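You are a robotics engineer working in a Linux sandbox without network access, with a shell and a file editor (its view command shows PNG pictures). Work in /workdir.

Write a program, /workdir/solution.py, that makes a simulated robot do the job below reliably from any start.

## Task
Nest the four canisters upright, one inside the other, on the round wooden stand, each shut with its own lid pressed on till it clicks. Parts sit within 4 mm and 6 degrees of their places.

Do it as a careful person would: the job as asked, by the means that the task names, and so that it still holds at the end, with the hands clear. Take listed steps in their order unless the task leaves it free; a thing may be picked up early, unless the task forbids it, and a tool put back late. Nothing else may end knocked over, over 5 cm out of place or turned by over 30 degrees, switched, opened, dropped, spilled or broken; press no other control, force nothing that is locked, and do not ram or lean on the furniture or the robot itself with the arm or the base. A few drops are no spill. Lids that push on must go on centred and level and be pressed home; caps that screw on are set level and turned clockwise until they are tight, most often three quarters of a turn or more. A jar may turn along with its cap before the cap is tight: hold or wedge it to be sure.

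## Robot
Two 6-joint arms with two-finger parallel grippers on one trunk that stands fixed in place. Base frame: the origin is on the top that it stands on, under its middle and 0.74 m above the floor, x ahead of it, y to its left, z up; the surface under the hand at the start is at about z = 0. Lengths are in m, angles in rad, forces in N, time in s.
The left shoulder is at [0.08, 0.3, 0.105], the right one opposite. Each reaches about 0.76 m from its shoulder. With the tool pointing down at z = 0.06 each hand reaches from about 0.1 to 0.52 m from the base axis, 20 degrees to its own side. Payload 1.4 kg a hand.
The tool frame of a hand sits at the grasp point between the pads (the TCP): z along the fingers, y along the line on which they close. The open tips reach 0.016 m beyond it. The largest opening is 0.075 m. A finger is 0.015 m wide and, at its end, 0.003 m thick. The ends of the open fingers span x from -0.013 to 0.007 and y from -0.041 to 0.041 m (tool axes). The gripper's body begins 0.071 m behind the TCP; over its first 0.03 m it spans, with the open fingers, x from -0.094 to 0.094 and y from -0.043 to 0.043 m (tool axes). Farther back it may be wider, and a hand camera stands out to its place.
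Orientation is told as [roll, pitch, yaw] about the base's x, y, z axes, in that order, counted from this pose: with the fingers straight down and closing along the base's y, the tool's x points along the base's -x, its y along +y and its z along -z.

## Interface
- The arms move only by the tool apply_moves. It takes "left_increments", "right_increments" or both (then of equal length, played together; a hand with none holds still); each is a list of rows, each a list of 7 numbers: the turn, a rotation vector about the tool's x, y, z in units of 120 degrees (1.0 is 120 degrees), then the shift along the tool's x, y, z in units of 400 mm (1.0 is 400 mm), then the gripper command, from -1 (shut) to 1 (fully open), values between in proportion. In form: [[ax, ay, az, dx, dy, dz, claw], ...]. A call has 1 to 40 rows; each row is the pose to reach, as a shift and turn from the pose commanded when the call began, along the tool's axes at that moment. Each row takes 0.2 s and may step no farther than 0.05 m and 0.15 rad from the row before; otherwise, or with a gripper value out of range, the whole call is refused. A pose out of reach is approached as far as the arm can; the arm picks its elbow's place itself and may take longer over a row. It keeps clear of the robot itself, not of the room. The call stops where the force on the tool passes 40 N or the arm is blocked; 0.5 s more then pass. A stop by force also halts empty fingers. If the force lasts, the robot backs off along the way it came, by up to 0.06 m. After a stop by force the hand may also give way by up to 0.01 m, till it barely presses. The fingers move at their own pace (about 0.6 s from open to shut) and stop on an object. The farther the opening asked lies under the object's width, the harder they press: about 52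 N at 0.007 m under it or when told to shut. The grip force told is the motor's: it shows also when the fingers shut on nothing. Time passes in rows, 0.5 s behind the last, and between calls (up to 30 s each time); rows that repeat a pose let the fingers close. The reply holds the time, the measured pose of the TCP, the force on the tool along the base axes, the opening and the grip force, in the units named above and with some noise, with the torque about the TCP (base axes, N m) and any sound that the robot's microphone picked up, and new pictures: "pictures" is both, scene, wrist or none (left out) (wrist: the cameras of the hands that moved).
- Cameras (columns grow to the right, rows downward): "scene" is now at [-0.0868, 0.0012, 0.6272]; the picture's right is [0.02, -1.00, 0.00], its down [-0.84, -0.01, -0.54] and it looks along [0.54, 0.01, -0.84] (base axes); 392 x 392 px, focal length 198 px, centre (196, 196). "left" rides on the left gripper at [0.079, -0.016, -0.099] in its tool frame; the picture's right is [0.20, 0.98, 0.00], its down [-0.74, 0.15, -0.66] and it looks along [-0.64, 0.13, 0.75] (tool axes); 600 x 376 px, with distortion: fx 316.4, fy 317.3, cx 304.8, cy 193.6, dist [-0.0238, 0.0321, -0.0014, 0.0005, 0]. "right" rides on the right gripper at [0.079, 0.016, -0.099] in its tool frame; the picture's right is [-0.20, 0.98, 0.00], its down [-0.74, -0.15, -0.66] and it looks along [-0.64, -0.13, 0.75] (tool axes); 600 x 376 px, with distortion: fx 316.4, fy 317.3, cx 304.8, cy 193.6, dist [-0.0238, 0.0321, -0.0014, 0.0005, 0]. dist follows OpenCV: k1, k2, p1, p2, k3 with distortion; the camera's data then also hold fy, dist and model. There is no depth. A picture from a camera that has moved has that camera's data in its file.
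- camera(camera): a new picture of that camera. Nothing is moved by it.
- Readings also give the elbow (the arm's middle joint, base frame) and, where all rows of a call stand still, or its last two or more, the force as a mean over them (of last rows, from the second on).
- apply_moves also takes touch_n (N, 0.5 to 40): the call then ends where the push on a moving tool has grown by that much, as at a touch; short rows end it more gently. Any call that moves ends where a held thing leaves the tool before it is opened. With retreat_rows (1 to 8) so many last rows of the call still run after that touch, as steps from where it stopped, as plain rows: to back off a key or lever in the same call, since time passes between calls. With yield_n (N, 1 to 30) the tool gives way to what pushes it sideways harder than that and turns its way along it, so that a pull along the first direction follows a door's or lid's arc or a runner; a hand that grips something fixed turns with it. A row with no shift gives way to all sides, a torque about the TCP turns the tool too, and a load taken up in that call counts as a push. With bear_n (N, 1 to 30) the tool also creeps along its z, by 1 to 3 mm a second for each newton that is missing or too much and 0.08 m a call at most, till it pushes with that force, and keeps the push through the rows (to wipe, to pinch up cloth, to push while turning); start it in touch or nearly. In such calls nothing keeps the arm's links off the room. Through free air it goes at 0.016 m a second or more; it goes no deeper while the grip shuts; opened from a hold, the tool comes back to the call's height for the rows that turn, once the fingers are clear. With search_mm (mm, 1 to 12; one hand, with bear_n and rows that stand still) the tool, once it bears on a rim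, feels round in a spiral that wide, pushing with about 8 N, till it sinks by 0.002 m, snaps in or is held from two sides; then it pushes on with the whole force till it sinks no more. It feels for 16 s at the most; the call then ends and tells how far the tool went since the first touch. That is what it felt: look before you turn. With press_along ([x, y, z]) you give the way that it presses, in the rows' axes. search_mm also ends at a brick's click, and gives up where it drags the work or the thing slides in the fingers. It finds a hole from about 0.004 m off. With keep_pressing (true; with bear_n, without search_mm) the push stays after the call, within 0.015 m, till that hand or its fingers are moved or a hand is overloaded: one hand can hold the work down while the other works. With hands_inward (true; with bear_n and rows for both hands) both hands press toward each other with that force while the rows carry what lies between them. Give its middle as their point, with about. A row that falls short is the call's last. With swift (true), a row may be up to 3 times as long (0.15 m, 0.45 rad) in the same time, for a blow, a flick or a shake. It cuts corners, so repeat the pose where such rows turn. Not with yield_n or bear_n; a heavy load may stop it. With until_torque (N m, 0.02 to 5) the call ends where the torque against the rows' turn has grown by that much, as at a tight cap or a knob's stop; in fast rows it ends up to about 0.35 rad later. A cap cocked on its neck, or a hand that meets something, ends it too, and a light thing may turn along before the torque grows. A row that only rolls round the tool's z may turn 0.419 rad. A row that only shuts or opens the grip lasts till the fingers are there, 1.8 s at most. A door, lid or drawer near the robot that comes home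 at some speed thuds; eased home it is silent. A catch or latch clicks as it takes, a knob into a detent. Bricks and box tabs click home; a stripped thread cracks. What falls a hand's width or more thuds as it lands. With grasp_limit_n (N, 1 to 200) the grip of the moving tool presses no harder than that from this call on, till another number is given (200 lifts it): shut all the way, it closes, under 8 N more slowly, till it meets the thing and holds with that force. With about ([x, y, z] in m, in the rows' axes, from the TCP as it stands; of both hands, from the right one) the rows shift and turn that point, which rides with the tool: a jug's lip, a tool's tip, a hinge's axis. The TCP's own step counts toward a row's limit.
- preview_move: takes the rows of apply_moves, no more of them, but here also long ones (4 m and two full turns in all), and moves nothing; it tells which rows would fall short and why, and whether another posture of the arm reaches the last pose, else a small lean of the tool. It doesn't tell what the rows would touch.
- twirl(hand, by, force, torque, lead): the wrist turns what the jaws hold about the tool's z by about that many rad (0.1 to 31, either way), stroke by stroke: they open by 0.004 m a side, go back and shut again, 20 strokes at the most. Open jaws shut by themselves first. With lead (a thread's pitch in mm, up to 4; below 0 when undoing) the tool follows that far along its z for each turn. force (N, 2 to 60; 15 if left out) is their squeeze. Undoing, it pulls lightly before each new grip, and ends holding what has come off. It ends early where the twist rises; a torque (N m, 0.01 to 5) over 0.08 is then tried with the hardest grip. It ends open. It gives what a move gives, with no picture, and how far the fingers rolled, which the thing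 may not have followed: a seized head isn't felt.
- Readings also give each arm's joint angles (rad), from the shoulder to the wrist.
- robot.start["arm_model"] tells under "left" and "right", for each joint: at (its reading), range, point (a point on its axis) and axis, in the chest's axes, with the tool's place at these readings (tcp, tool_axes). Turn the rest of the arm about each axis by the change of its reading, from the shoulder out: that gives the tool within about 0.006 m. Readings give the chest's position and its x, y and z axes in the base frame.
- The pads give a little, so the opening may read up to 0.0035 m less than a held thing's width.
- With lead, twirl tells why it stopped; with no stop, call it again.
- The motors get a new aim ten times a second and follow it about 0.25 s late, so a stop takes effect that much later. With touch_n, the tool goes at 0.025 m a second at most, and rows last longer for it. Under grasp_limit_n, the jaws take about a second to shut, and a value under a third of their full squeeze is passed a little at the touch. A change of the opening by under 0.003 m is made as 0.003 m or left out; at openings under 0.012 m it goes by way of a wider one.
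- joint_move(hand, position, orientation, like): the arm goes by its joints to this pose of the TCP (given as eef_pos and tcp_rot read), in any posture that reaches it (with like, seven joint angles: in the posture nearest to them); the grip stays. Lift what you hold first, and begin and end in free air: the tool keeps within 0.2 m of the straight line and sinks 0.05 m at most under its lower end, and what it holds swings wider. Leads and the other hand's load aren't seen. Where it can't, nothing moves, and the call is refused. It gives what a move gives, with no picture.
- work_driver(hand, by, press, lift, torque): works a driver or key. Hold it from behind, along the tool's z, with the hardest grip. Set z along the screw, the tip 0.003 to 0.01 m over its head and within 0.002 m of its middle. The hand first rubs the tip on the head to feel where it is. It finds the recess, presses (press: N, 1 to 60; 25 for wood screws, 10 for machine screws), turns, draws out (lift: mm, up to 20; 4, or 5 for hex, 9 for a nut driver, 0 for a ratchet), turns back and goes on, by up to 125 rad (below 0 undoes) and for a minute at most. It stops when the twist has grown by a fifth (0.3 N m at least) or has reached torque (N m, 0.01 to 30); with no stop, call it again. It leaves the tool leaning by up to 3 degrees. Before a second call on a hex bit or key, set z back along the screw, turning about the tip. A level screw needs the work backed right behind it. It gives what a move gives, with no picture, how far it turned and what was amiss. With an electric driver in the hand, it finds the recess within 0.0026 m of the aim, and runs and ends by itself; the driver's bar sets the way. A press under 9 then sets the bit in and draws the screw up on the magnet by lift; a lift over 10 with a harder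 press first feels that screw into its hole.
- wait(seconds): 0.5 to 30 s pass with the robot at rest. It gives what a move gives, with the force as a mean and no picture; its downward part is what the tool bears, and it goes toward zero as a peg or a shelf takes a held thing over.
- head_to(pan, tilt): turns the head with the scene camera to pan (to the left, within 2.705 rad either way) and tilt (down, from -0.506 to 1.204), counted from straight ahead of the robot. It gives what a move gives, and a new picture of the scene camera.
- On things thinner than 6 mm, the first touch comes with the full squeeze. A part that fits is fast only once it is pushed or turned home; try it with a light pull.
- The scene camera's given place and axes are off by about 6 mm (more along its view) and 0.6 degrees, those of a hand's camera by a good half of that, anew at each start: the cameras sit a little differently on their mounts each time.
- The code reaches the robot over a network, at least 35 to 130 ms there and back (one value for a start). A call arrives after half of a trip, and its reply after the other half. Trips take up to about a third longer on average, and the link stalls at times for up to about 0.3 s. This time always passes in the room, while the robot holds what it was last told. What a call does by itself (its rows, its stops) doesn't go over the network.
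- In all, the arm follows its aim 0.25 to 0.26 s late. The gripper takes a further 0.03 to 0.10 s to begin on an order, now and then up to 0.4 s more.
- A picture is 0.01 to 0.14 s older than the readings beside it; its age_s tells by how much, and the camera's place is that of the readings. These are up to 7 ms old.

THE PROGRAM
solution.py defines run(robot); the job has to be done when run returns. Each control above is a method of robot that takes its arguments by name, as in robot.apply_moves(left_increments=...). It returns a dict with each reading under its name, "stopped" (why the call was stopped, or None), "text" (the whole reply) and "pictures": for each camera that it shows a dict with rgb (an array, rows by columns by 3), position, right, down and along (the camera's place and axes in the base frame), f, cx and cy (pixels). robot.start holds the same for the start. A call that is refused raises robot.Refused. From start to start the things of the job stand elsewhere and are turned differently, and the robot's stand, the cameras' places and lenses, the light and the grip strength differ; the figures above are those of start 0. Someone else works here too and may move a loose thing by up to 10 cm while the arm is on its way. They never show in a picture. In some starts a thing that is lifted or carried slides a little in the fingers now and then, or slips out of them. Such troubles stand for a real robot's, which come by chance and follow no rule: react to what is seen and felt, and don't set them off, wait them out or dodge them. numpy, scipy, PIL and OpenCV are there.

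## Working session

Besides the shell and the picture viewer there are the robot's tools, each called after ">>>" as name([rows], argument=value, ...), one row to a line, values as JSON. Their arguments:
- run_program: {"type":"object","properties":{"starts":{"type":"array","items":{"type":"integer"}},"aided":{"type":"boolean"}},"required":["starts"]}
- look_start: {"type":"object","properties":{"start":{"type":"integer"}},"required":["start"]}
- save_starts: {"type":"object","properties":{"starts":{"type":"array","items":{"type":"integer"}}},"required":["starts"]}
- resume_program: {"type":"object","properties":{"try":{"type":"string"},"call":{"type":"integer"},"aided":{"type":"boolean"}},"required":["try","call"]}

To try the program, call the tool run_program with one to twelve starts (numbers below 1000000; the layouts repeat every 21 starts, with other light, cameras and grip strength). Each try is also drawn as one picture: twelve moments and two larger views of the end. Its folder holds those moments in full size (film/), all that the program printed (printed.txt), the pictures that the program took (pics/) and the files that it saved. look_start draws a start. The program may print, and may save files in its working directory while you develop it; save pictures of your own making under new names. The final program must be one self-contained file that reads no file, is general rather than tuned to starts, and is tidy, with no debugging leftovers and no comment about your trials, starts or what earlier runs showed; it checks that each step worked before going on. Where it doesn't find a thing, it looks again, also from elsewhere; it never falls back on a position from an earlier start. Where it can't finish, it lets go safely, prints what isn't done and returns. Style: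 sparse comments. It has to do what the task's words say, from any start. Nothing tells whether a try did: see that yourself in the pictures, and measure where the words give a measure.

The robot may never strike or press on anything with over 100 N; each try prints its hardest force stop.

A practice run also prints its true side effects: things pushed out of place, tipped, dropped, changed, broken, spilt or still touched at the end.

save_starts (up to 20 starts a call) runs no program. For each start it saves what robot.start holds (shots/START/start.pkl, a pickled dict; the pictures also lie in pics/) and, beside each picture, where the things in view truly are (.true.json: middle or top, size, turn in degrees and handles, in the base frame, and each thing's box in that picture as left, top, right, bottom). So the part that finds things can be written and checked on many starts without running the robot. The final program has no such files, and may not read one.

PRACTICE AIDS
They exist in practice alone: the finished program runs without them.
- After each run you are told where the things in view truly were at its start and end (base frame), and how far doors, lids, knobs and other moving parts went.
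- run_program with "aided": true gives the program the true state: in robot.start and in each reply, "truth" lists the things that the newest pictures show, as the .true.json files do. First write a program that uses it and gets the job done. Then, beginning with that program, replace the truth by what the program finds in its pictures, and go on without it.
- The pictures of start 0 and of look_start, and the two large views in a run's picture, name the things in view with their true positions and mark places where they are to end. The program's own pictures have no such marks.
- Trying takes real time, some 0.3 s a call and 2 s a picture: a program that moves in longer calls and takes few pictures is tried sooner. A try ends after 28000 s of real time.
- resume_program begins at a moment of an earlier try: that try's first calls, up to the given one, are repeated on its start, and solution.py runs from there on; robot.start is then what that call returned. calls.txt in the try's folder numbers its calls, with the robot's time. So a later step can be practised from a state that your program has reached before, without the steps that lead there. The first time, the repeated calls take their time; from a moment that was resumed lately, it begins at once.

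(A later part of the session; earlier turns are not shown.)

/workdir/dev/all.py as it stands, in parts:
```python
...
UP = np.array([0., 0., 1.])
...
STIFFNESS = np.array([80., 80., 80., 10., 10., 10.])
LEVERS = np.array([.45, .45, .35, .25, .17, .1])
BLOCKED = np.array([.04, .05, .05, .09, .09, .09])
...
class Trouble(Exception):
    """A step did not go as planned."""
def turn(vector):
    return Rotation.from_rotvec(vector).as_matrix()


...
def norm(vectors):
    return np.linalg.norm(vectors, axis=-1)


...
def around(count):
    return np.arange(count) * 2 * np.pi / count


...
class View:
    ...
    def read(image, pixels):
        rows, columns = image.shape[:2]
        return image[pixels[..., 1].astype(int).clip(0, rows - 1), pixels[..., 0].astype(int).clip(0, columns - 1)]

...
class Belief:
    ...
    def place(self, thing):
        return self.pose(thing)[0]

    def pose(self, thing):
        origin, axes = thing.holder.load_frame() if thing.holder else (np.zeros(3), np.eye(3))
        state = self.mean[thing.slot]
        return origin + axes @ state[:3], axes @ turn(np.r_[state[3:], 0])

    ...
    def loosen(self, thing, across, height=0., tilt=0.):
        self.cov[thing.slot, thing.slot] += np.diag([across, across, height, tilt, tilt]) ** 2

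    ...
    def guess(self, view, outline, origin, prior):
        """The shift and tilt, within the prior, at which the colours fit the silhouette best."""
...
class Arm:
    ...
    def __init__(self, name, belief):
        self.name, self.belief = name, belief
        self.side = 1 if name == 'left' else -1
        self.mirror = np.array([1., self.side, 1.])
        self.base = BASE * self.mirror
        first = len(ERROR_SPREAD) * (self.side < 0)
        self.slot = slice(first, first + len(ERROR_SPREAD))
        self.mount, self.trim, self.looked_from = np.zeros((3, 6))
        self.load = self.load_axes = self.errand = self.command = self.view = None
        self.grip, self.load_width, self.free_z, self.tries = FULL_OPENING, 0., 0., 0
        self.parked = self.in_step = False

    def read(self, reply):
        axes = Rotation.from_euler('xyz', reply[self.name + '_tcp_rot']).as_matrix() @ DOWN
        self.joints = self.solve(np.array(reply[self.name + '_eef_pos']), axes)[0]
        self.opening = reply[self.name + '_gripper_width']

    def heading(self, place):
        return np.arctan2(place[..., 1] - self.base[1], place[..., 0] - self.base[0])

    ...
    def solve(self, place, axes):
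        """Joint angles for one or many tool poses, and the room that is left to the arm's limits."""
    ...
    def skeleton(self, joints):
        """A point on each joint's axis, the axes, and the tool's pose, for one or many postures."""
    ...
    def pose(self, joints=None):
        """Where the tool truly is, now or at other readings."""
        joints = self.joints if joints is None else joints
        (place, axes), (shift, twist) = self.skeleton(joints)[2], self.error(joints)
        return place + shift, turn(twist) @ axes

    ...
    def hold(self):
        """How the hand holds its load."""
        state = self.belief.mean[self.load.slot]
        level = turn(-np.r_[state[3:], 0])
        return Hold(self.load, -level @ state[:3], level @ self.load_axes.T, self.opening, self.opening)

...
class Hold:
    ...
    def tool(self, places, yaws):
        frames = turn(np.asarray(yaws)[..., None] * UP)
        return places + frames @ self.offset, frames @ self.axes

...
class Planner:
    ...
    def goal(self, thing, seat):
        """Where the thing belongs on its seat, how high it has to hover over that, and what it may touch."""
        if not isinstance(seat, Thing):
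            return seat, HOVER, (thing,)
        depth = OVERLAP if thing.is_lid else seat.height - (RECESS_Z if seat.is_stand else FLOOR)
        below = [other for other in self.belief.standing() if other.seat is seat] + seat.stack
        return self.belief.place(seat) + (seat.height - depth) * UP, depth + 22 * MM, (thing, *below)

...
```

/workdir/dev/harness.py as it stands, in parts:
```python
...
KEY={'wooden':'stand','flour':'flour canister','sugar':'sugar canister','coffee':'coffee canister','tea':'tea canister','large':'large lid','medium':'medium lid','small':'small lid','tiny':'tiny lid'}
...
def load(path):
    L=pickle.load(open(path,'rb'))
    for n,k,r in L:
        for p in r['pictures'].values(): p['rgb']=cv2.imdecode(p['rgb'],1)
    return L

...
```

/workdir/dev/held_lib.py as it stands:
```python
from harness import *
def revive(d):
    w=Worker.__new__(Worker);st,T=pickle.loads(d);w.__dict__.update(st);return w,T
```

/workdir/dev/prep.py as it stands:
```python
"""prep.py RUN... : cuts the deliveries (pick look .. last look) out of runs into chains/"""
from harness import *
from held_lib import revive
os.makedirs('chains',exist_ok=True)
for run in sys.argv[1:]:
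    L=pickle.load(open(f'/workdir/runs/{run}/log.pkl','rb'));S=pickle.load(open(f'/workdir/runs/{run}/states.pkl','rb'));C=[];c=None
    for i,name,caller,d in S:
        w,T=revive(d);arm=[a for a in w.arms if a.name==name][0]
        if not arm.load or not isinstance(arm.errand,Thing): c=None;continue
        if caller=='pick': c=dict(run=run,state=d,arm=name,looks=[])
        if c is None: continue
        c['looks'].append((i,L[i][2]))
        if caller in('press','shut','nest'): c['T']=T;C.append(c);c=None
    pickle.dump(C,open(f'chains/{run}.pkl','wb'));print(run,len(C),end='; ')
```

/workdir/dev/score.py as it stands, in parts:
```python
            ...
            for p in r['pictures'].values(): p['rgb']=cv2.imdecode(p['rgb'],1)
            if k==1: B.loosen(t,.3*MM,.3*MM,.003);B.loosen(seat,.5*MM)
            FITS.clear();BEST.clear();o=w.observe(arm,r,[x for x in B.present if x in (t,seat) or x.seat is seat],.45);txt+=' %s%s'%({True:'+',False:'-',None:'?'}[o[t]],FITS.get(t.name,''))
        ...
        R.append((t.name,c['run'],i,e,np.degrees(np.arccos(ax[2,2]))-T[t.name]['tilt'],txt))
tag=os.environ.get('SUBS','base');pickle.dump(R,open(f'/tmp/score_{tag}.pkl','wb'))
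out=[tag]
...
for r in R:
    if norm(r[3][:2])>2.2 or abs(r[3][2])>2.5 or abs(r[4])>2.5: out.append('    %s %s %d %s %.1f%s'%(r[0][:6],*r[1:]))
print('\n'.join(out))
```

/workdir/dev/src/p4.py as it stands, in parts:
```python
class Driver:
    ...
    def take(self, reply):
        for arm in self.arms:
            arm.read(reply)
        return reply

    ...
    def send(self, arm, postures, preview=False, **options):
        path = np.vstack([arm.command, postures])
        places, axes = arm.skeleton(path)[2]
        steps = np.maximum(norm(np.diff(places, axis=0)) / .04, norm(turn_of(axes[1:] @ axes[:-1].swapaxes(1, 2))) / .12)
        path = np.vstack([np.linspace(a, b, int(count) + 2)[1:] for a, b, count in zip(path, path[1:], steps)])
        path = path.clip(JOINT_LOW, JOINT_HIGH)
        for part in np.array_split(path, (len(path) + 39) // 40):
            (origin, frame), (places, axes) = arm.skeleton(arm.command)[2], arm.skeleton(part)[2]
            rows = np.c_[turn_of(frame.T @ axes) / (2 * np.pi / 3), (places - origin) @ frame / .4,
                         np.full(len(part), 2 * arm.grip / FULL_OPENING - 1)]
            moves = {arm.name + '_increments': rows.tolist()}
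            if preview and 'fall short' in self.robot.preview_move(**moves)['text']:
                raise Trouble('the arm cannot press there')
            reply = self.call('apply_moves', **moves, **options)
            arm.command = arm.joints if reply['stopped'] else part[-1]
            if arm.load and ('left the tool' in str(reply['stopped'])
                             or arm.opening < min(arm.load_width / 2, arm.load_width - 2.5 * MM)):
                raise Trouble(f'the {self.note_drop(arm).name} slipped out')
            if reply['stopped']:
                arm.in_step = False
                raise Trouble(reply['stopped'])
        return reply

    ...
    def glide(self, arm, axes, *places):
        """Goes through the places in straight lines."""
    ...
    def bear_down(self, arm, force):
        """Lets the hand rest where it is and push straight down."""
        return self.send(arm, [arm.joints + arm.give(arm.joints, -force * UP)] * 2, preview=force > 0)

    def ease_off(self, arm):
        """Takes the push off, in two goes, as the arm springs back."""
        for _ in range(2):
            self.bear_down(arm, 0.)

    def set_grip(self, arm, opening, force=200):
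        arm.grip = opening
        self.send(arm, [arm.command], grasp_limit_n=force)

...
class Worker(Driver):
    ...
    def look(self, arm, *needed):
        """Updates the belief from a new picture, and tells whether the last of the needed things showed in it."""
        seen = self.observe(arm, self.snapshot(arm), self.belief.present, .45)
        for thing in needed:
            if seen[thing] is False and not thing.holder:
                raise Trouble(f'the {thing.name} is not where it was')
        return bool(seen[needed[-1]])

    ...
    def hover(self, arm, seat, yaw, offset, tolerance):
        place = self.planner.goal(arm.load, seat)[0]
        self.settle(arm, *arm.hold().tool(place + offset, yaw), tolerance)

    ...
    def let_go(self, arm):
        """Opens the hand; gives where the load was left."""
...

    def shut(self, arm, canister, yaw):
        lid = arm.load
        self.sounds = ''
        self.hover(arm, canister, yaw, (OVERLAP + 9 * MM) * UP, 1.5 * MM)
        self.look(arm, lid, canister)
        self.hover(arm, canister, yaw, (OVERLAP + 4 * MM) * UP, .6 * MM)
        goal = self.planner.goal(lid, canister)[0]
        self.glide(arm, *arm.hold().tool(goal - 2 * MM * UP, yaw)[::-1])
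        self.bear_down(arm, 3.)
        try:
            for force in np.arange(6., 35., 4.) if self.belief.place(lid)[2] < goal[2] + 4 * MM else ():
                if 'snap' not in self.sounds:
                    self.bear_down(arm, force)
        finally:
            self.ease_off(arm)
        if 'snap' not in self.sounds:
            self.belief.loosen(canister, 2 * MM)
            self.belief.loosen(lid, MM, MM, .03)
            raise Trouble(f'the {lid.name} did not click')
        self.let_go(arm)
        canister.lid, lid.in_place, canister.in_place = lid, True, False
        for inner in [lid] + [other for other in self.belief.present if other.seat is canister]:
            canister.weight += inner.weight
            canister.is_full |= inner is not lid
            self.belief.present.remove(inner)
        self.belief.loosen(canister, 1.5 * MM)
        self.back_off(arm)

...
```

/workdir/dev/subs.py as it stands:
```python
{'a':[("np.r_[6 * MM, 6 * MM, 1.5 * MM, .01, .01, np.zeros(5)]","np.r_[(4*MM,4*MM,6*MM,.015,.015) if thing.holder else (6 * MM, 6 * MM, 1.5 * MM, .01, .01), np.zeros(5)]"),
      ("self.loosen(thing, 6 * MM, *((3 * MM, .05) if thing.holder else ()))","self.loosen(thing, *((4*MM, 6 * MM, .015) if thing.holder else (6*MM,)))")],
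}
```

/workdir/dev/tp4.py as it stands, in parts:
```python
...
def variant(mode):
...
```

View /workdir/dev/m0.png

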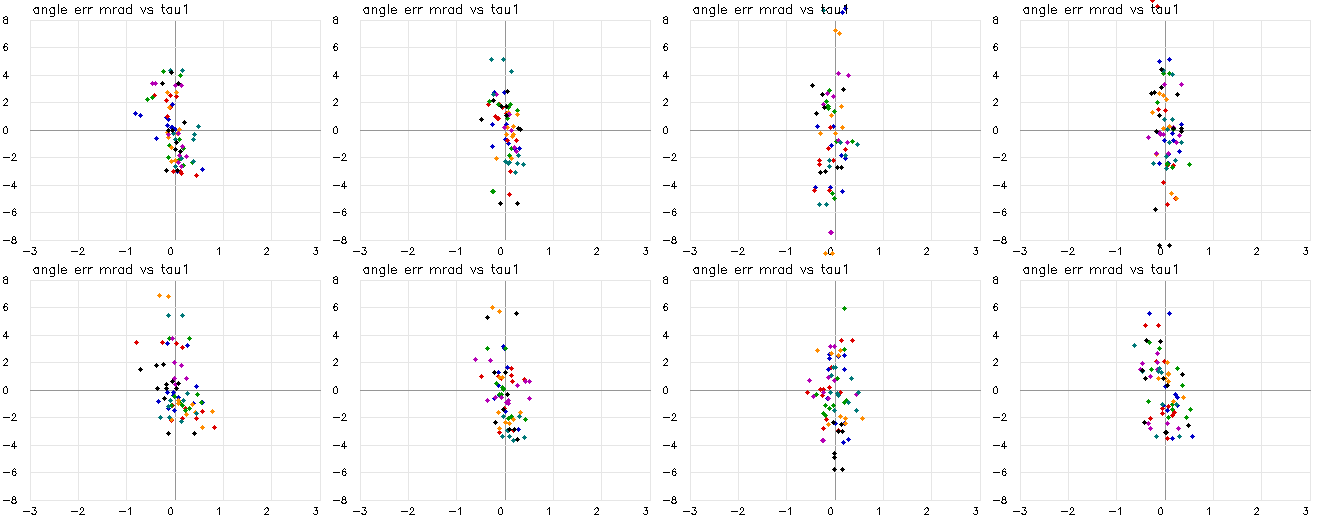

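```bash
cd /workdir/dev; cat > play.py <<'E'
from harness import *
from held_lib import revive
import glob
rows=[]
for f in sorted(glob.glob('chains/*.pkl')):
    C=pickle.load(open(f,'rb'));L=pickle.load(open(f'/workdir/runs/{C[0]["run"]}/log.pkl','rb'))
    for c in C:
        w,_=revive(c['state']);arm=[a for a in w.arms if a.name==c['arm']][0];t=arm.load;B=w.belief
        if not t.is_lid or len(c['looks'])<4: continue
        G_=[];Q=[]
        for i in range(c['looks'][0][0],c['looks'][-1][0]+4):
            n,k,r=L[i];prev=arm.joints.copy();w.take(r)
            rws=k.get(arm.name+'_increments')
            if rws and len(rws)>3:
                rws=np.array(rws);p,a=arm.skeleton(prev)[2];q=arm.solve(p+.4*rws[:,3:6]@a.T,a@turn(rws[:,:3]*2*np.pi/3))[0]
                path=q+np.linspace(0,1,len(q))[:,None]*(arm.joints-q[-1])
            else: path=arm.joints[None]
            Q.append(path if len(path)>8 else arm.joints[None])
            if i<c['looks'][1][0]-1: continue
            T=[x for x in r['truth'] if KEY.get(x['name'].split()[0])==t.name]
            if not T or T[0]['centre'][2]<w.planner.goal(t,arm.errand)[0][2]+.014+.008: continue
            pl,ax=B.pose(t);mid=pl+ax[:,2]*t.height/2;pts,axes,(p,tool)=arm.skeleton(arm.joints)
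            h=turn(-arm.heading(mid)*UP);Jm=np.cross(axes,mid-pts)@h.T
            G_.append((h@(np.array(T[0]['centre'])-mid),Jm,sum(map(len,Q))-1,i))
        if len(G_)>3: rows.append((c['run'],arm.name,np.vstack(Q),[np.array(x) for x in zip(*G_)]))
pickle.dump(rows,open('/tmp/play.pkl','wb'))
E
export OMP_NUM_THREADS=1; python play.py; cat > play2.py <<'E'
import pickle,numpy as np
np.set_printoptions(precision=2,suppress=True,linewidth=170)
rows=pickle.load(open('/tmp/play.pkl','rb'))
def play(Q,B):
    b=np.zeros(6);o=[b]
    for d in np.diff(Q,axis=0): b=np.clip(b-d,-B,B);o.append(b)
    return np.array(o)/B
def fit(B,rows,label,mask=np.ones(5)):
    X=[];Y=[]
    for run,a,Q,(e,J,ix,_) in rows:
        x=J*play(Q,B)[ix][:,:,None];x=np.concatenate([x[:,:5]*mask[:,None]],1);X.append((x-x.mean(0)).transpose(0,2,1).reshape(-1,5));Y.append((e-e.mean(0)).ravel())
    X=np.vstack(X);Y=np.concatenate(Y);c=np.linalg.lstsq(X,Y,rcond=None)[0];r=(Y-X@c).reshape(-1,3)
    print(label,c*1e3,'before',Y.reshape(-1,3).std(0)*1e3,'after',r.std(0)*1e3)
for B in (.0005,.001,.002,.003,.005,.01): fit(B,rows,B)
for run in sorted({r[0] for r in rows}):
    for a in ('left','right'):
        R=[r for r in rows if r[0]==run and r[1]==a]
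        if len(R)>1: fit(.002,R,run+a,np.array([1,0,0,0,0]))
for run,a,Q,(e,J,ix,call) in rows[::9]: print(run,a,call,'\n  q1',(Q[ix,0]-Q[ix[-1],0])*1e3,'\n  ey',(e[:,1]-e[-1,1])*1e3)
E
python play2.py
```

```text
0.0005 [2.11 0.29 0.14 0.39 2.1 ] before [0.71 1.14 0.44] after [0.71 1.01 0.44]
0.001 [2.21 0.41 0.17 0.54 1.51] before [0.71 1.14 0.44] after [0.71 0.97 0.43]
0.002 [2.25 0.52 0.15 0.56 1.22] before [0.71 1.14 0.44] after [0.7  0.96 0.42]
0.003 [2.17 0.56 0.15 0.58 0.98] before [0.71 1.14 0.44] after [0.7  0.96 0.42]
0.005 [2.08 0.57 0.12 0.6  0.76] before [0.71 1.14 0.44] after [0.7  0.97 0.42]
0.01 [2.   0.54 0.04 0.59 0.76] before [0.71 1.14 0.44] after [0.7  0.98 0.42]
033_start1left [1.96 0.   0.   0.   0.  ] before [0.4  0.78 0.26] after [0.4  0.43 0.26]
033_start11right [2.33 0.   0.   0.   0.  ] before [0.34 0.74 0.34] after [0.34 0.33 0.34]
033_start14right [-0.52  0.    0.    0.    0.  ] before [0.68 1.57 0.24] after [0.68 1.56 0.24]
033_start3left [-0.49  0.    0.    0.    0.  ] before [1.61 1.43 0.3 ] after [1.61 1.42 0.3 ]
033_start5left [2.49 0.   0.   0.   0.  ] before [0.97 1.54 0.47] after [0.97 1.38 0.47]
033_start5right [1.13 0.   0.   0.   0.  ] before [0.56 1.64 0.31] after [0.56 1.6  0.31]
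033_start6right [3.5 0.  0.  0.  0. ] before [0.7  1.02 0.37] after [0.7  0.51 0.37]
034_start10right [0.25 0.   0.   0.   0.  ] before [0.66 0.89 1.01] after [0.66 0.89 1.01]
034_start12right [2.53 0.   0.   0.   0.  ] before [0.48 1.35 0.35] after [0.48 0.95 0.35]
034_start13left [1.72 0.   0.   0.   0.  ] before [0.64 0.67 0.62] after [0.64 0.42 0.62]
034_start15right [1.69 0.   0.   0.   0.  ] before [0.78 1.01 0.37] after [0.78 0.92 0.37]
034_start16left [0.99 0.   0.   0.   0.  ] before [0.69 0.9  0.26] after [0.69 0.85 0.26]
034_start18right [1.39 0.   0.   0.   0.  ] before [0.79 1.59 0.32] after [0.79 1.54 0.32]
034_start19right [2.83 0.   0.   0.   0.  ] before [0.92 1.22 0.48] after [0.92 0.86 0.48]
034_start20left [2.04 0.   0.   0.   0.  ] before [0.4  0.78 0.31] after [0.4  0.32 0.31]
034_start8left [2.72 0.   0.   0.   0.  ] before [0.6  1.22 0.53] after [0.6  0.76 0.53]
034_start9right [3.18 0.   0.   0.   0.  ] before [0.46 1.04 0.51] after [0.46 0.33 0.51]
033_start1 left [65 66 67 68 69 70 71 72 73 74 75 76] 
  q1 [-44.63 -44.78  43.54  43.41   3.99   4.08   4.4    2.94   2.81   1.29   1.12   0.  ] 
  ey [-0.4  -0.47  1.64  1.72 -0.07 -0.07 -0.16 -0.57 -0.64 -0.99  0.37  0.  ]
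033_start14 right [227 228 229 230 231 232 233 234 235 236] 
  q1 [ 104.66  104.66 -113.23 -113.23    1.14    1.29    2.48    1.22    0.32    0.  ] 
  ey [-0.   -0.   -1.26 -1.26 -0.11 -0.15 -0.29 -0.79 -0.89  0.  ]
033_start5 right [291 292 293 294 295 296 297 298 299] 
  q1 [ 167.85  167.76 -305.62 -305.62   -2.81   -2.96    2.59    2.46    0.  ] 
  ey [ 0.56  0.59 -2.21 -2.21 -0.71 -0.67  0.14  0.19  0.  ]
034_start10 right [330 331 332 333 334 335 336 337 338 339 340 341 342] 
  q1 [ 662.72  663.     59.34 -840.41 -840.41   -2.06   -2.06   -1.87    1.79    1.79   -0.99   -0.76    0.  ] 
  ey [-0.29  0.26 -2.41 -3.37 -3.37 -1.18 -1.18 -0.76 -1.09 -1.09 -0.13 -0.17  0.  ]
034_start13 left [372 373 374 375 376 377 378 379 380 381] 
  q1 [-316.52 -316.23  451.73  451.87    4.18    4.18    4.04   -1.94   -2.17    0.  ] 
  ey [-0.95 -0.86  0.5   0.55 -1.   -1.   -1.26 -0.86 -0.96  0.  ]
034_start18 right [63 64 65 66 67 68 69 70 71] 
  q1 [123.28 123.28 -73.19 -73.36  -0.45  -0.55   0.12  -0.22   0.  ] 
  ey [ 2.5   2.5   2.31  2.39 -0.3  -0.27 -0.09 -0.1   0.  ]
034_start20 left [157 158 159 160 161 162 163 164 165] 
  q1 [-246.3  -246.3   144.73  144.73    2.15    1.91    1.6     1.6     0.  ] 
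  ey [1.67 1.66 2.62 2.62 0.76 0.67 0.73 0.73 0.  ]
034_start9 right [240 241 242 243 244 245 246 247 248 249 250 251 252] 
  q1 [ 212.46  212.46 -213.46 -213.46   -3.23   -3.33    1.43    0.54    1.02    1.18    1.11    1.79    0.  ] 
  ey [ 2.2   2.2   1.98  1.98 -0.   -0.9  -0.85 -0.27 -0.16 -0.23 -0.16 -0.43  0.  ]
```

```bash
cd /workdir/dev; python - <<'E'
def sub(f,a,b,n=1):
    s=open(f).read(); assert s.count(a)==n,(f,a,s.count(a)); open(f,'w').write(s.replace(a,b))
p1,p2,p3,p4=['src/p%d.py'%i for i in (1,2,3,4)]
sub(p1,"LEVERS = np.array(","""PLAY = np.array([.0024, 0, 0, 0, 0, 0])
STICTION = np.array([.005, 9, 9, 9, 9, 9])
LEVERS = np.array(""")
sub(p2,"        self.mount, self.trim, self.looked_from = np.zeros((3, 6))\n","        self.joints, self.mount, self.trim, self.looked_from = np.zeros((4, 6))\n")
sub(p2,'''        self.joints = self.solve(np.array(reply[self.name + '_eef_pos']), axes)[0]
        self.opening = reply[self.name + '_gripper_width']
''','''        self.trail([self.solve(np.array(reply[self.name + '_eef_pos']), axes)[0]], PLAY)
        self.opening = reply[self.name + '_gripper_width']

    def trail(self, postures, slack):
        """The base joint has play, so the arm follows only once that is taken up."""
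        for posture in postures:
            self.joints = self.joints.clip(posture - slack, posture + slack)
''')
sub(p4,'''            reply = self.call('apply_moves', **moves, **options)
''','''            arm.trail(part, PLAY + STICTION)
            reply = self.call('apply_moves', **moves, **options)
''')
s=open(p4).read();a=s.index('    def shut(self');b=s.index('        self.let_go(arm)\n        canister.lid')
s=s[:a]+'''    def press(self, arm, canister, yaw):
        """Sets the held lid on the canister and pushes harder and harder until it clicks."""
        lid = arm.load
        self.hover(arm, canister, yaw, (OVERLAP + 9 * MM) * UP, 1.5 * MM)
        self.look(arm, lid, canister)
        self.hover(arm, canister, yaw, (OVERLAP + 4 * MM) * UP, .6 * MM)
        goal = self.planner.goal(lid, canister)[0]
        self.glide(arm, *arm.hold().tool(goal - 2 * MM * UP, yaw)[::-1])
        self.bear_down(arm, 3.)
        try:
            if self.belief.place(lid)[2] < goal[2] + 4 * MM:
                self.set_grip(arm, 0., 35)
                for force in np.arange(6., 35., 4.):
                    self.bear_down(arm, force)
                    if 'snap' in self.sounds:
                        return
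        finally:
            self.ease_off(arm)
        self.belief.loosen(canister, 2 * MM)
        self.belief.loosen(lid, MM, MM, .01)
        raise Trouble(f'the {lid.name} did not click')

    def shut(self, arm, canister, yaw):
        lid, self.sounds = arm.load, ''
        try:
            self.press(arm, canister, yaw)
        except Trouble:
            if 'snap' not in self.sounds or not arm.load:
                raise
'''+s[b:]
open(p4,'w').write(s)
sub('prep.py',"        c['looks'].append((i,L[i][2]))\n","""        c['looks'].append((i,L[i][2]));c['calls']={j:(L[j][1],dict(L[j][2],pictures={})) for j in range(c['looks'][0][0]-4,i+1)}\n""")
sub('score.py',"            if k==1:","""            for j in range(c['looks'][k-1][0]+1 if k else i-4,i):
                kw,rr=c['calls'][j];rws=kw.get(arm.name+'_increments')
                if rws and len(rws)>8 and k:
                    rws=np.array(rws);p,a=arm.skeleton(arm.joints)[2];q=arm.solve(p+.4*rws[:,3:6]@a.T,a@turn(rws[:,:3]*2*np.pi/3))[0]
                    j0=arm.joints;arm.read(rr);end=arm.joints;arm.joints=j0
                    arm.trail(q+np.linspace(0,1,len(q))[:,None]*(end-q[-1]),PLAY+STICTION)
                w.take(rr)
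            if k==1:""")
E
export OMP_NUM_THREADS=1; python prep.py 033_start{1,3,5,6,11,14} 034_start{8,9,10,12,13,15,16,18,19,20} >/dev/null
cat > subs.py <<'E'
{'j5':[("[.0024, 0, 0, 0, 0, 0]","[.0024, 0, 0, 0, .002, 0]")],
 'b3':[("[.0024, 0, 0, 0, 0, 0]","[.003, 0, 0, 0, 0, 0]")],
 'bias':[(".1, .1, .3, .3] ** 2",".1, .1, .7, .3] ** 2")],
}
E
(python score.py > /tmp/s0.txt 2>&1; SUBS=b3 python score.py > /tmp/s2.txt 2>&1) & (SUBS=j5 python score.py > /tmp/s1.txt 2>&1;  SUBS=bias python score.py > /tmp/s3.txt 2>&1); wait; cat /tmp/s0.txt; for i in 1 2 3; do head -10 /tmp/s$i.txt; done
```

```text
base
  flour    n15 mean [-0.7  0.5  0.4 -0.2] rms [1.5 2.1 0.8 0.5] max [2.4 5.2 1.3 0.9]
  sugar    n14 mean [-0.3  0.3 -0.3  0.1] rms [1.  0.8 0.5 0.4] max [2.2 2.  1.  0.9]
  coffee   n14 mean [ 0.  -0.3 -0.1  0.1] rms [0.4 0.6 0.3 0.4] max [0.9 1.4 0.6 0.6]
  tea ca   n15 mean [ 0.3  0.  -0.1  0. ] rms [0.5 0.5 0.6 0.4] max [0.9 1.3 1.4 1. ]
  large    n15 mean [ 0.4 -0.3 -0.5  0.1] rms [0.6 0.6 0.6 0.3] max [1.1 1.1 1.  0.6]
  medium   n15 mean [ 0.3 -0.1 -0.4  0. ] rms [0.5 0.9 0.6 0.4] max [1.3 2.4 1.1 0.9]
  small    n17 mean [ 0.4  0.1 -0.1  0. ] rms [0.7 0.5 0.7 0.3] max [1.2 1.  1.9 0.7]
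  tiny l   n17 mean [ 0.6  0.2 -0.5  0.1] rms [0.9 0.6 0.8 0.5] max [1.7 1.2 1.4 1.1]
  all xy rms 1.28 z 0.63
    flour  033_start1 354 [1.9 1.2 0.5] -0.7 +52/61/3.1 +56/71/0.7 +67/86/1.4
    sugar  033_start1 406 [-2.2  0.8  0. ] 0.1 +58/58/0.6 +62/79/0.2 +76/94/0.1
    flour  033_start14 341 [1.3 2.6 1.1] -0.5 +54/49/6.2 +57/75/0.3 +58/81/1.0
    flour  033_start5 333 [-1.3  2.6  1. ] 0.3 +60/78/1.9 +62/65/3.1 +64/46/0.8
    medium 034_start10 245 [ 0.3 -2.4 -1.1] 0.5 +47/60/0.5 +47/38/0.1 +52/70/0.2 +44/53/0.1
    flour  034_start12 329 [ 1.  -5.2  0.1] 0.2 +57/79/8.1 +63/81/1.9 +60/82/3.2
    sugar  034_start12 362 [-2.2  1.8  0.2] 0.3 +55/64/0.4 +61/62/0.1 +74/83/0.0
    flour  034_start18 262 [-1.9  1.6  0.9] -0.6 +52/64/1.1 +54/69/3.0 +64/74/3.3
    flour  034_start19 284 [-2.4  0.9  1.3] -0.8 +61/73/6.1 +70/73/1.5 +68/73/0.3
    flour  034_start20 314 [ 0.6  2.2 -0.5] 0.6 +51/74/6.4 +63/60/1.7 +67/63/0.3
    flour  034_start8 328 [-2.2 -3.1  0.3] -0.6 +57/37/2.3 +52/62/3.4 +51/57/2.3
j5
  flour    n15 mean [-0.1  0.5  0.2 -0.2] rms [1.8 2.2 0.7 0.6] max [3.8 5.3 1.2 0.9]
  sugar    n14 mean [-0.1  0.2 -0.2  0.1] rms [0.8 0.7 0.4 0.3] max [2.2 1.7 1.  0.8]
  coffee   n14 mean [ 0.1 -0.3 -0.1  0.1] rms [0.4 0.6 0.3 0.4] max [0.6 1.5 0.7 0.6]
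  tea ca   n15 mean [0.3 0.  0.  0.1] rms [0.6 0.6 0.4 0.4] max [1.9 1.4 1.  1. ]
  large    n15 mean [ 0.3  0.1 -0.2  0.2] rms [0.5 0.6 0.5 0.3] max [1.1 1.2 0.9 0.5]
  medium   n15 mean [ 0.2  0.4 -0.2  0.1] rms [0.5 0.9 0.5 0.4] max [1.3 1.9 0.9 0.8]
  small    n17 mean [0.3 0.5 0.2 0. ] rms [0.6 0.8 0.7 0.3] max [1.2 1.7 1.8 0.7]
  tiny l   n17 mean [ 0.5  0.4 -0.5  0.1] rms [0.8 0.8 0.7 0.5] max [1.6 1.8 1.3 1.1]
  all xy rms 1.35 z 0.58
b3
  flour    n15 mean [-0.6  0.8  0.3 -0.2] rms [1.5 2.4 0.7 0.6] max [2.9 5.3 1.3 0.9]
  sugar    n14 mean [-0.   0.2 -0.4  0. ] rms [0.6 0.7 0.5 0.3] max [1.2 1.6 1.  0.8]
  coffee   n14 mean [ 0.1 -0.2 -0.1  0.1] rms [0.7 0.5 0.4 0.4] max [2.4 1.1 0.6 0.6]
  tea ca   n15 mean [ 0.2  0.1 -0.   0. ] rms [0.5 0.6 0.5 0.4] max [0.9 1.3 1.4 0.9]
  large    n15 mean [ 0.4 -0.6 -0.5  0.1] rms [0.6 0.8 0.7 0.3] max [1.1 1.5 1.  0.6]
  medium   n15 mean [ 0.2 -0.4 -0.4  0. ] rms [0.5 0.9 0.6 0.4] max [1.  2.7 1.1 0.9]
  small    n17 mean [ 0.4 -0.2 -0.1  0. ] rms [0.6 0.5 0.7 0.3] max [1.2 1.  1.9 0.7]
  tiny l   n17 mean [ 0.6 -0.2 -0.5  0. ] rms [0.9 0.6 0.8 0.5] max [1.7 1.1 1.5 1.1]
  all xy rms 1.32 z 0.63
bias
  flour    n15 mean [-0.6  0.3  0.4 -0.2] rms [1.7 2.  0.7 0.5] max [3.1 5.2 1.3 0.8]
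  sugar    n14 mean [-0.1  0.2 -0.3  0.1] rms [0.8 0.7 0.4 0.3] max [2.1 1.3 1.  0.7]
  coffee   n14 mean [ 0.2 -0.3 -0.1  0.1] rms [0.4 0.6 0.4 0.4] max [0.8 1.5 0.8 0.6]
  tea ca   n15 mean [ 0.2  0.  -0.1  0. ] rms [0.5 0.5 0.6 0.4] max [1.  1.3 1.5 0.8]
  large    n15 mean [ 0.3 -0.3 -0.4  0.1] rms [0.5 0.6 0.6 0.3] max [1.  1.  0.9 0.6]
  medium   n15 mean [ 0.1 -0.1 -0.4  0.1] rms [0.5 0.9 0.6 0.7] max [0.9 2.4 1.2 2.3]
  small    n17 mean [ 0.4  0.1 -0.1 -0. ] rms [0.6 0.5 0.7 0.4] max [1.1 0.9 1.9 0.8]
  tiny l   n17 mean [ 0.6  0.2 -0.6 -0.1] rms [1.  0.6 1.  0.8] max [2.5 1.3 2.3 2.5]
  all xy rms 1.25 z 0.66
```

```bash
cd /workdir/dev; python - <<'E'
s=open('score.py').read()
s=s.replace("            if k==1: B.loosen","            if k==1 and os.environ.get('SLIDE'): B.mean[t.slot][2]+=(5+3*(i%7)/6)*MM\n            if k==1: B.loosen")
s=s.replace("tag=os.environ.get('SUBS','base')","tag=os.environ.get('SUBS','base')+os.environ.get('SLIDE','')")
s=s.replace("    if norm(r[3][:2])>2.2 or","    if norm(r[3][:2])>2.2+1.5*(r[0][0]=='f') or")
open('score.py','w').write(s)
E
cat > subs.py <<'E'
(lambda A,B,C,D,N:{
 's1':A+B(.012,.3)+C,
 's2':A+B(.012,.15)+C+N,
})(
[("        starts = np.zeros(10), self.guess(view, outline, origin, loose)\n",
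"""        starts = [np.zeros(10), self.guess(view, outline, origin, loose)]
        if thing.holder:
            loose[2, 2] += (4 * MM) ** 2
            starts += [-slide * np.eye(10)[2] for slide in (4 * MM, 7 * MM)]
""")],
lambda k,c:[("key=lambda fit: fit[3] + .3 * fit[4])","key=lambda fit: fit[3] + (%g * fit[4] - %g * norm(fit[0][:3]) / MM if thing.holder else .3*fit[4]))"%(c,k))],
[("self.loosen(thing, 6 * MM, *((3 * MM, .05) if thing.holder else ()))","self.loosen(thing, *((3*MM, 6 * MM, .015) if thing.holder else (6*MM,)))")],
None,
[("around(int(np.clip(radius / MM * 1.3, 20, 84)))","around(int(np.clip(radius / MM * max(1.3, .33 / norm(eye)), 20, 84)))")],
)
E
cat > sc.sh <<'E'
#!/bin/bash
# sc.sh variant... : score with and without slides
export OMP_NUM_THREADS=1; python -c "import harness"
for v in "$@"; do S=$v; [ $v = base ] && S=
 SUBS=$S python score.py > /tmp/sc_$v.txt 2>&1 & SUBS=$S SLIDE=+slide python score.py > /tmp/sc_${v}_slide.txt 2>&1; wait
 cat /tmp/sc_$v.txt /tmp/sc_${v}_slide.txt | cut -c1-150 | awk '/^    /{n++; if(n>9) next} /^[a-z+]/{n=0} {print}'; done
E
chmod +x sc.sh; ./sc.sh base s1 s2
```

```text
  flour    n15 mean [-0.7  0.5  0.4 -0.2] rms [1.5 2.1 0.8 0.5] max [2.4 5.2 1.3 0.9]
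  sugar    n14 mean [-0.3  0.3 -0.3  0.1] rms [1.  0.8 0.5 0.4] max [2.2 2.  1.  0.9]
  coffee   n14 mean [ 0.  -0.3 -0.1  0.1] rms [0.4 0.6 0.3 0.4] max [0.9 1.4 0.6 0.6]
  tea ca   n15 mean [ 0.3  0.  -0.1  0. ] rms [0.5 0.5 0.6 0.4] max [0.9 1.3 1.4 1. ]
  large    n15 mean [ 0.4 -0.3 -0.5  0.1] rms [0.6 0.6 0.6 0.3] max [1.1 1.1 1.  0.6]
  medium   n15 mean [ 0.3 -0.1 -0.4  0. ] rms [0.5 0.9 0.6 0.4] max [1.3 2.4 1.1 0.9]
  small    n17 mean [ 0.4  0.1 -0.1  0. ] rms [0.7 0.5 0.7 0.3] max [1.2 1.  1.9 0.7]
  tiny l   n17 mean [ 0.6  0.2 -0.5  0.1] rms [0.9 0.6 0.8 0.5] max [1.7 1.2 1.4 1.1]
  all xy rms 1.28 z 0.63
    sugar  033_start1 406 [-2.2  0.8  0. ] 0.1 +58/58/0.6 +62/79/0.2 +76/94/0.1
    medium 034_start10 245 [ 0.3 -2.4 -1.1] 0.5 +47/60/0.5 +47/38/0.1 +52/70/0.2 +44/53/0.1
    flour  034_start12 329 [ 1.  -5.2  0.1] 0.2 +57/79/8.1 +63/81/1.9 +60/82/3.2
    sugar  034_start12 362 [-2.2  1.8  0.2] 0.3 +55/64/0.4 +61/62/0.1 +74/83/0.0
    flour  034_start8 328 [-2.2 -3.1  0.3] -0.6 +57/37/2.3 +52/62/3.4 +51/57/2.3
+slide
  flour    n15 mean [-3.5 -0.7  1.8  0.2] rms [7.5 4.9 2.6 0.5] max [15.8 15.6  5.   1.1]
  sugar    n14 mean [-0.3  0.2 -0.2  0.1] rms [0.9 0.7 0.4 0.4] max [2.2 1.6 0.8 0.8]
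  coffee   n14 mean [-0.1 -0.3  0.1  0.1] rms [0.7 0.6 0.4 0.4] max [2.3 1.1 0.8 0.7]
  tea ca   n15 mean [ 0.2 -0.   0.1  0.1] rms [0.5 0.5 0.6 0.5] max [1.  1.2 1.3 0.9]
  large    n15 mean [ 0.2 -0.4 -0.3  0.2] rms [0.5 0.7 0.5 0.3] max [0.9 1.3 0.8 0.8]
  medium   n15 mean [-0.1 -0.  -0.3  0.2] rms [0.8 0.9 0.5 0.6] max [1.6 2.4 1.  1.4]
  small    n17 mean [0.5 0.1 2.4 0.1] rms [0.7 0.5 5.7 0.7] max [ 1.2  0.9 16.6  2.3]
  tiny l   n17 mean [ 0.9 -0.1  2.9 -0.1] rms [1.4 1.2 4.7 0.9] max [ 3.4  4.3 11.8  2.9]
  all xy rms 3.31 z 2.92
    small  033_start1 175 [0.9 0.3 4.8] 0.1 +49/42/0.7 ?30/52/6.4 ?36/35/4.2 ?36/39/3.6
    flour  033_start1 354 [-4.  -4.1  3.3] -0.6 +52/61/3.1 +48/68/11.6 +57/66/1.5
    sugar  033_start1 406 [-2.2  0.8  0.1] 0.1 +58/58/0.6 +62/78/5.9 +76/94/0.2
    tiny l 033_start11 131 [ 0.5 -4.3  8.2] 0.8 +44/40/1.7 -24/26/5.4 -23/24/7.8 -24/28/8.3
    flour  033_start11 318 [-7.   2.   1.7] 0.2 +54/72/2.2 +37/55/11.7 +56/64/4.8
    flour  033_start14 341 [-2.7  4.4  2.9] 0.6 +54/49/6.2 +57/61/8.3 +58/81/2.0
    tiny l 033_start3 95 [1.2 0.3 4.5] -2.9 +37/59/3.8 -14/59/7.1 -11/47/8.8 ?30/73/7.1
    flour  033_start3 286 [-3.1  4.7  0.7] 1.0 +68/46/2.1 +55/73/6.5 +55/75/1.6
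    flour  033_start5 333 [-11.    3.8   4.7] 0.7 +60/78/1.9 +50/65/12.1 +52/49/0.3
s1
  flour    n15 mean [-0.9  0.4  0.4 -0.2] rms [1.5 1.9 0.7 0.5] max [2.7 5.1 1.3 0.9]
  sugar    n14 mean [-0.3  0.3 -0.3  0.1] rms [0.9 0.7 0.5 0.3] max [2.2 1.8 1.  0.8]
  coffee   n14 mean [ 0.1 -0.3 -0.1  0.1] rms [0.3 0.6 0.4 0.4] max [0.6 1.5 0.6 0.6]
  tea ca   n15 mean [ 0.2  0.  -0.1  0. ] rms [0.5 0.5 0.5 0.4] max [0.9 1.3 1.4 0.9]
  large    n15 mean [ 0.4 -0.3 -0.4  0.2] rms [0.6 0.6 0.6 0.3] max [1.2 1.1 1.  0.6]
  medium   n15 mean [ 0.3 -0.1 -0.4  0. ] rms [0.6 0.9 0.6 0.4] max [1.3 2.4 1.1 0.9]
  small    n17 mean [ 0.4  0.1 -0.1  0. ] rms [0.7 0.5 0.8 0.4] max [1.2 1.  1.9 0.7]
  tiny l   n17 mean [ 0.6  0.1 -0.5  0.1] rms [0.9 0.6 0.7 0.5] max [1.8 1.3 1.4 1.1]
  all xy rms 1.23 z 0.63
    sugar  033_start1 406 [-2.2  0.8  0. ] 0.1 +58/58/0.6 +62/79/0.2 +76/94/0.1
    medium 034_start10 245 [ 0.3 -2.4 -1.1] 0.5 +47/61/0.5 +48/38/0.1 +52/70/0.2 +44/53/0.1
    flour  034_start12 329 [ 0.7 -5.1  0.1] 0.1 +57/79/8.5 +62/81/1.8 +61/82/3.5
s1+slide
  flour    n15 mean [-0.5  0.7  0.2 -0.1] rms [1.5 1.7 0.7 0.5] max [3.4 3.  1.3 0.9]
  sugar    n14 mean [-0.3  0.3 -0.2  0.1] rms [0.9 0.7 0.5 0.4] max [2.2 1.9 1.  0.8]
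  coffee   n14 mean [-0.  -0.3 -0.1  0. ] rms [0.5 0.6 0.3 0.4] max [1.3 1.4 0.5 0.7]
  tea ca   n15 mean [ 0.2  0.  -0.   0. ] rms [0.5 0.5 0.6 0.4] max [1.  1.3 1.3 0.9]
  large    n15 mean [ 0.3 -0.3 -0.4  0.2] rms [0.6 0.7 0.6 0.3] max [1.1 1.1 0.9 0.6]
  medium   n15 mean [ 0.2 -0.1 -0.4  0.1] rms [0.6 0.9 0.6 0.4] max [1.  2.4 1.1 0.9]
  small    n17 mean [0.4 0.1 0.9 0. ] rms [0.6 0.5 4.1 0.4] max [ 1.2  1.  16.5  0.7]
  tiny l   n17 mean [0.5 0.2 0.8 0.1] rms [1.  0.5 3.3 0.5] max [ 2.6  1.1 11.8  1.1]
  all xy rms 1.20 z 2.01
    sugar  033_start1 406 [-2.2  0.8  0.1] 0.1 +58/58/0.6 +63/78/6.0 +76/94/0.1
    small  034_start10 180 [-0.2  0.9 16.5] 0.7 +42/39/0.2 -23/37/14.4 -7/23/12.0 -9/19/7.4
    medium 034_start10 245 [ 0.3 -2.4 -1. ] 0.5 +47/61/0.5 +47/38/8.0 +52/70/0.1 +44/53/0.1
    sugar  034_start12 362 [-1.9  1.1  0.6] 0.5 +55/64/0.4 +63/71/5.0 +74/83/0.0
    tiny l 034_start16 96 [0.9 1.1 6.2] -0.8 +40/45/0.8 ?35/40/7.0 ?34/58/7.2 ?38/28/7.4
    tiny l 034_start8 72 [ 2.6  0.6 11.8] 0.9 ?35/41/6.5 -17/40/16.6 -19/31/12.9 -20/38/16.8
    flour  034_start8 328 [-3.4 -2.5  0.9] -0.7 +58/34/2.6 +58/63/3.4 +55/58/1.4
s2
  flour    n15 mean [-1.4  0.4  0.3 -0.3] rms [2.  1.9 0.7 0.6] max [4.3 5.1 1.3 0.9]
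  sugar    n14 mean [-0.3  0.3 -0.3  0.1] rms [0.9 0.7 0.5 0.3] max [2.2 1.8 1.  0.8]
  coffee   n14 mean [ 0.1 -0.3 -0.1  0.1] rms [0.5 0.6 0.4 0.4] max [1.  1.2 0.7 0.6]
  tea ca   n15 mean [0.1 0.1 0.  0. ] rms [0.5 0.5 0.4 0.4] max [0.8 1.3 0.9 0.9]
  large    n15 mean [ 0.4 -0.3 -0.5  0.2] rms [0.6 0.6 0.6 0.3] max [1.2 0.9 0.9 0.6]
  medium   n15 mean [ 0.3 -0.1 -0.4  0. ] rms [0.6 0.9 0.6 0.4] max [1.3 2.5 1.1 0.9]
  small    n17 mean [ 0.4  0.  -0.1  0. ] rms [0.6 0.5 0.7 0.4] max [1.  0.9 1.6 0.8]
  tiny l   n17 mean [ 0.2  0.2 -0.4  0.2] rms [1.3 0.7 0.7 0.6] max [4.6 1.9 1.2 2. ]
  all xy rms 1.34 z 0.59
    sugar  033_start1 406 [-2.2  0.8  0. ] 0.1 +58/58/0.6 +62/79/0.2 +76/94/0.1
    tiny l 033_start3 95 [-4.6  1.9 -0.3] 2.0 +41/61/5.0 +37/55/2.2 +37/61/1.3 +40/82/6.1
    medium 034_start10 245 [ 0.3 -2.5 -1.1] 0.5 +47/61/0.5 +47/38/0.1 +52/70/0.1 +44/53/0.1
    flour  034_start12 329 [ 0.7 -5.1  0.1] 0.1 +57/79/8.5 +62/81/1.8 +61/82/3.5
    flour  034_start8 328 [-4.3 -1.9 -0.2] -0.6 +58/34/2.6 +53/64/2.9 +52/64/4.6
s2+slide
  flour    n15 mean [-0.7  0.7  0.2 -0.1] rms [1.6 1.4 0.7 0.5] max [3.8 2.7 1.2 0.9]
  sugar    n14 mean [-0.3  0.3 -0.2  0.1] rms [0.9 0.7 0.5 0.4] max [2.2 1.9 1.  0.8]
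  coffee   n14 mean [ 0.1 -0.3 -0.1  0.1] rms [0.5 0.6 0.4 0.4] max [1.  1.2 0.7 0.6]
  tea ca   n15 mean [ 0.2  0.   0.1 -0. ] rms [0.5 0.6 0.5 0.4] max [0.9 1.3 1.1 0.9]
  large    n15 mean [ 0.3 -0.3 -0.4  0.2] rms [0.6 0.7 0.6 0.3] max [1.2 1.1 0.9 0.6]
  medium   n15 mean [ 0.3 -0.1 -0.4  0. ] rms [0.7 0.9 0.6 0.4] max [1.3 2.4 1.1 0.6]
  small    n17 mean [0.4 0.  0.9 0.1] rms [0.7 0.5 4.1 0.4] max [ 1.3  0.9 16.6  0.8]
  tiny l   n17 mean [0.5 0.2 0.4 0. ] rms [0.9 0.5 3.1 0.5] max [ 2.5  1.  12.7  1. ]
  all xy rms 1.15 z 1.98
    sugar  033_start1 406 [-2.2  0.8  0.1] 0.1 +58/58/0.6 +63/78/6.0 +76/94/0.1
    small  034_start10 180 [-0.5  0.9 16.6] 0.7 +44/38/0.2 -23/40/14.1 -12/31/13.9 -12/12/2.5
    medium 034_start10 245 [ 0.3 -2.4 -1.1] 0.5 +47/61/0.5 +47/38/8.0 +52/70/0.1 +44/53/0.1
    sugar  034_start12 362 [-1.9  1.1  0.6] 0.5 +55/64/0.4 +63/71/5.0 +74/83/0.0
    tiny l 034_start8 72 [ 2.5  0.3 12.7] 0.7 +41/42/7.0 -15/29/14.0 -19/32/15.6 -18/38/17.2
    flour  034_start8 328 [-3.8 -1.2  1. ] -0.5 +58/34/2.6 +58/63/3.4 +57/62/1.4
```

```bash
cd /workdir/dev; python - <<'E'
s=open('subs.py').read()
s=s.replace(" 's2':"," 's3':A+B(.012,.3)+C+N,\n 's4':A+B(.012,.3)+C+[('is_sure = support + .15 * contrast > .45','is_sure = support + .15 * contrast > (.38 if thing.holder else .45)')],\n 's2':")
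open('subs.py','w').write(s)
E
./sc.sh s3 s4 | grep -v '^  flour\|^  sugar\|^  coffee\|^  tea\|^  large\|^  medium'; SUBS=s1 python ov.py 033_start3:85 033_start3:95 034_start16:96 034_start10:87
```

```text
s3
  small    n17 mean [ 0.4  0.1 -0.1  0. ] rms [0.6 0.5 0.7 0.4] max [1.  0.9 1.3 0.8]
  tiny l   n17 mean [ 0.1  0.2 -0.4  0.2] rms [1.3 0.7 0.7 0.6] max [4.6 1.9 1.2 2. ]
  all xy rms 1.27 z 0.59
    sugar  033_start1 406 [-2.2  0.8  0. ] 0.1 +58/58/0.6 +62/79/0.2 +76/94/0.1
    tiny l 033_start3 95 [-4.6  1.9 -0.3] 2.0 +41/61/5.0 +37/55/2.2 +37/61/1.3 +40/82/6.1
    medium 034_start10 245 [ 0.3 -2.5 -1.1] 0.5 +47/61/0.5 +47/38/0.1 +52/70/0.1 +44/53/0.1
    flour  034_start12 329 [ 0.7 -5.1  0.1] 0.1 +57/79/8.5 +62/81/1.8 +61/82/3.5
s3+slide
  small    n17 mean [0.4 0.  0.9 0.1] rms [0.7 0.5 4.1 0.4] max [ 1.3  0.9 16.6  0.8]
  tiny l   n17 mean [ 0.4  0.1 -0.4  0. ] rms [0.7 0.5 0.7 0.5] max [1.6 1.  1.3 1. ]
  all xy rms 1.18 z 1.61
    sugar  033_start1 406 [-2.2  0.8  0.1] 0.1 +58/58/0.6 +63/78/6.0 +76/94/0.1
    small  034_start10 180 [-0.5  0.9 16.6] 0.7 +44/38/0.2 -23/40/14.1 -12/31/13.9 -12/12/2.5
    medium 034_start10 245 [ 0.3 -2.4 -1.1] 0.5 +47/61/0.5 +47/38/8.0 +52/70/0.1 +44/53/0.1
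    sugar  034_start12 362 [-1.9  1.1  0.6] 0.5 +55/64/0.4 +63/71/5.0 +74/83/0.0
    flour  034_start8 328 [-3.4 -2.5  0.9] -0.7 +58/34/2.6 +58/63/3.4 +55/58/1.4
s4
  small    n17 mean [ 0.4  0.1 -0.1  0. ] rms [0.7 0.5 0.8 0.4] max [1.2 1.  1.9 0.7]
  tiny l   n17 mean [ 0.4  0.1 -0.9  0.2] rms [0.9 0.6 2.  0.6] max [1.8 1.3 8.  1.7]
  all xy rms 1.23 z 0.95
    sugar  033_start1 406 [-2.2  0.8  0. ] 0.1 +58/58/0.6 +62/79/0.2 +76/94/0.1
    medium 034_start10 245 [ 0.3 -2.4 -1.1] 0.5 +47/61/0.5 +48/38/0.1 +52/70/0.2 +44/53/0.1
    flour  034_start12 329 [ 0.7 -5.1  0.1] 0.1 +57/79/8.5 +62/81/1.8 +61/82/3.5
    tiny l 034_start8 72 [-1.6 -0.5 -8. ] 1.7 +35/41/6.5 +32/44/7.8 +34/36/0.2 +35/49/0.3
s4+slide
  small    n17 mean [0.4 0.1 0.9 0. ] rms [0.6 0.5 4.1 0.4] max [ 1.2  1.  16.5  0.7]
  tiny l   n17 mean [0.3 0.2 0.1 0.2] rms [0.8 0.6 1.7 0.8] max [1.6 1.3 6.5 2.6]
  all xy rms 1.18 z 1.71
    sugar  033_start1 406 [-2.2  0.8  0.1] 0.1 +58/58/0.6 +63/78/6.0 +76/94/0.1
    small  034_start10 180 [-0.2  0.9 16.5] 0.7 +42/39/0.2 -23/37/14.4 -7/23/12.0 -9/19/7.4
    medium 034_start10 245 [ 0.3 -2.4 -1. ] 0.5 +47/61/0.5 +47/38/8.0 +52/70/0.1 +44/53/0.1
    sugar  034_start12 362 [-1.9  1.1  0.6] 0.5 +55/64/0.4 +63/71/5.0 +74/83/0.0
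    tiny l 034_start8 72 [-1.2 -0.2  6.5] 2.6 +35/41/6.5 ?32/26/8.1 -28/42/7.0 ?28/49/7.8
    flour  034_start8 328 [-3.4 -2.5  0.9] -0.7 +58/34/2.6 +58/63/3.4 +55/58/1.4
```

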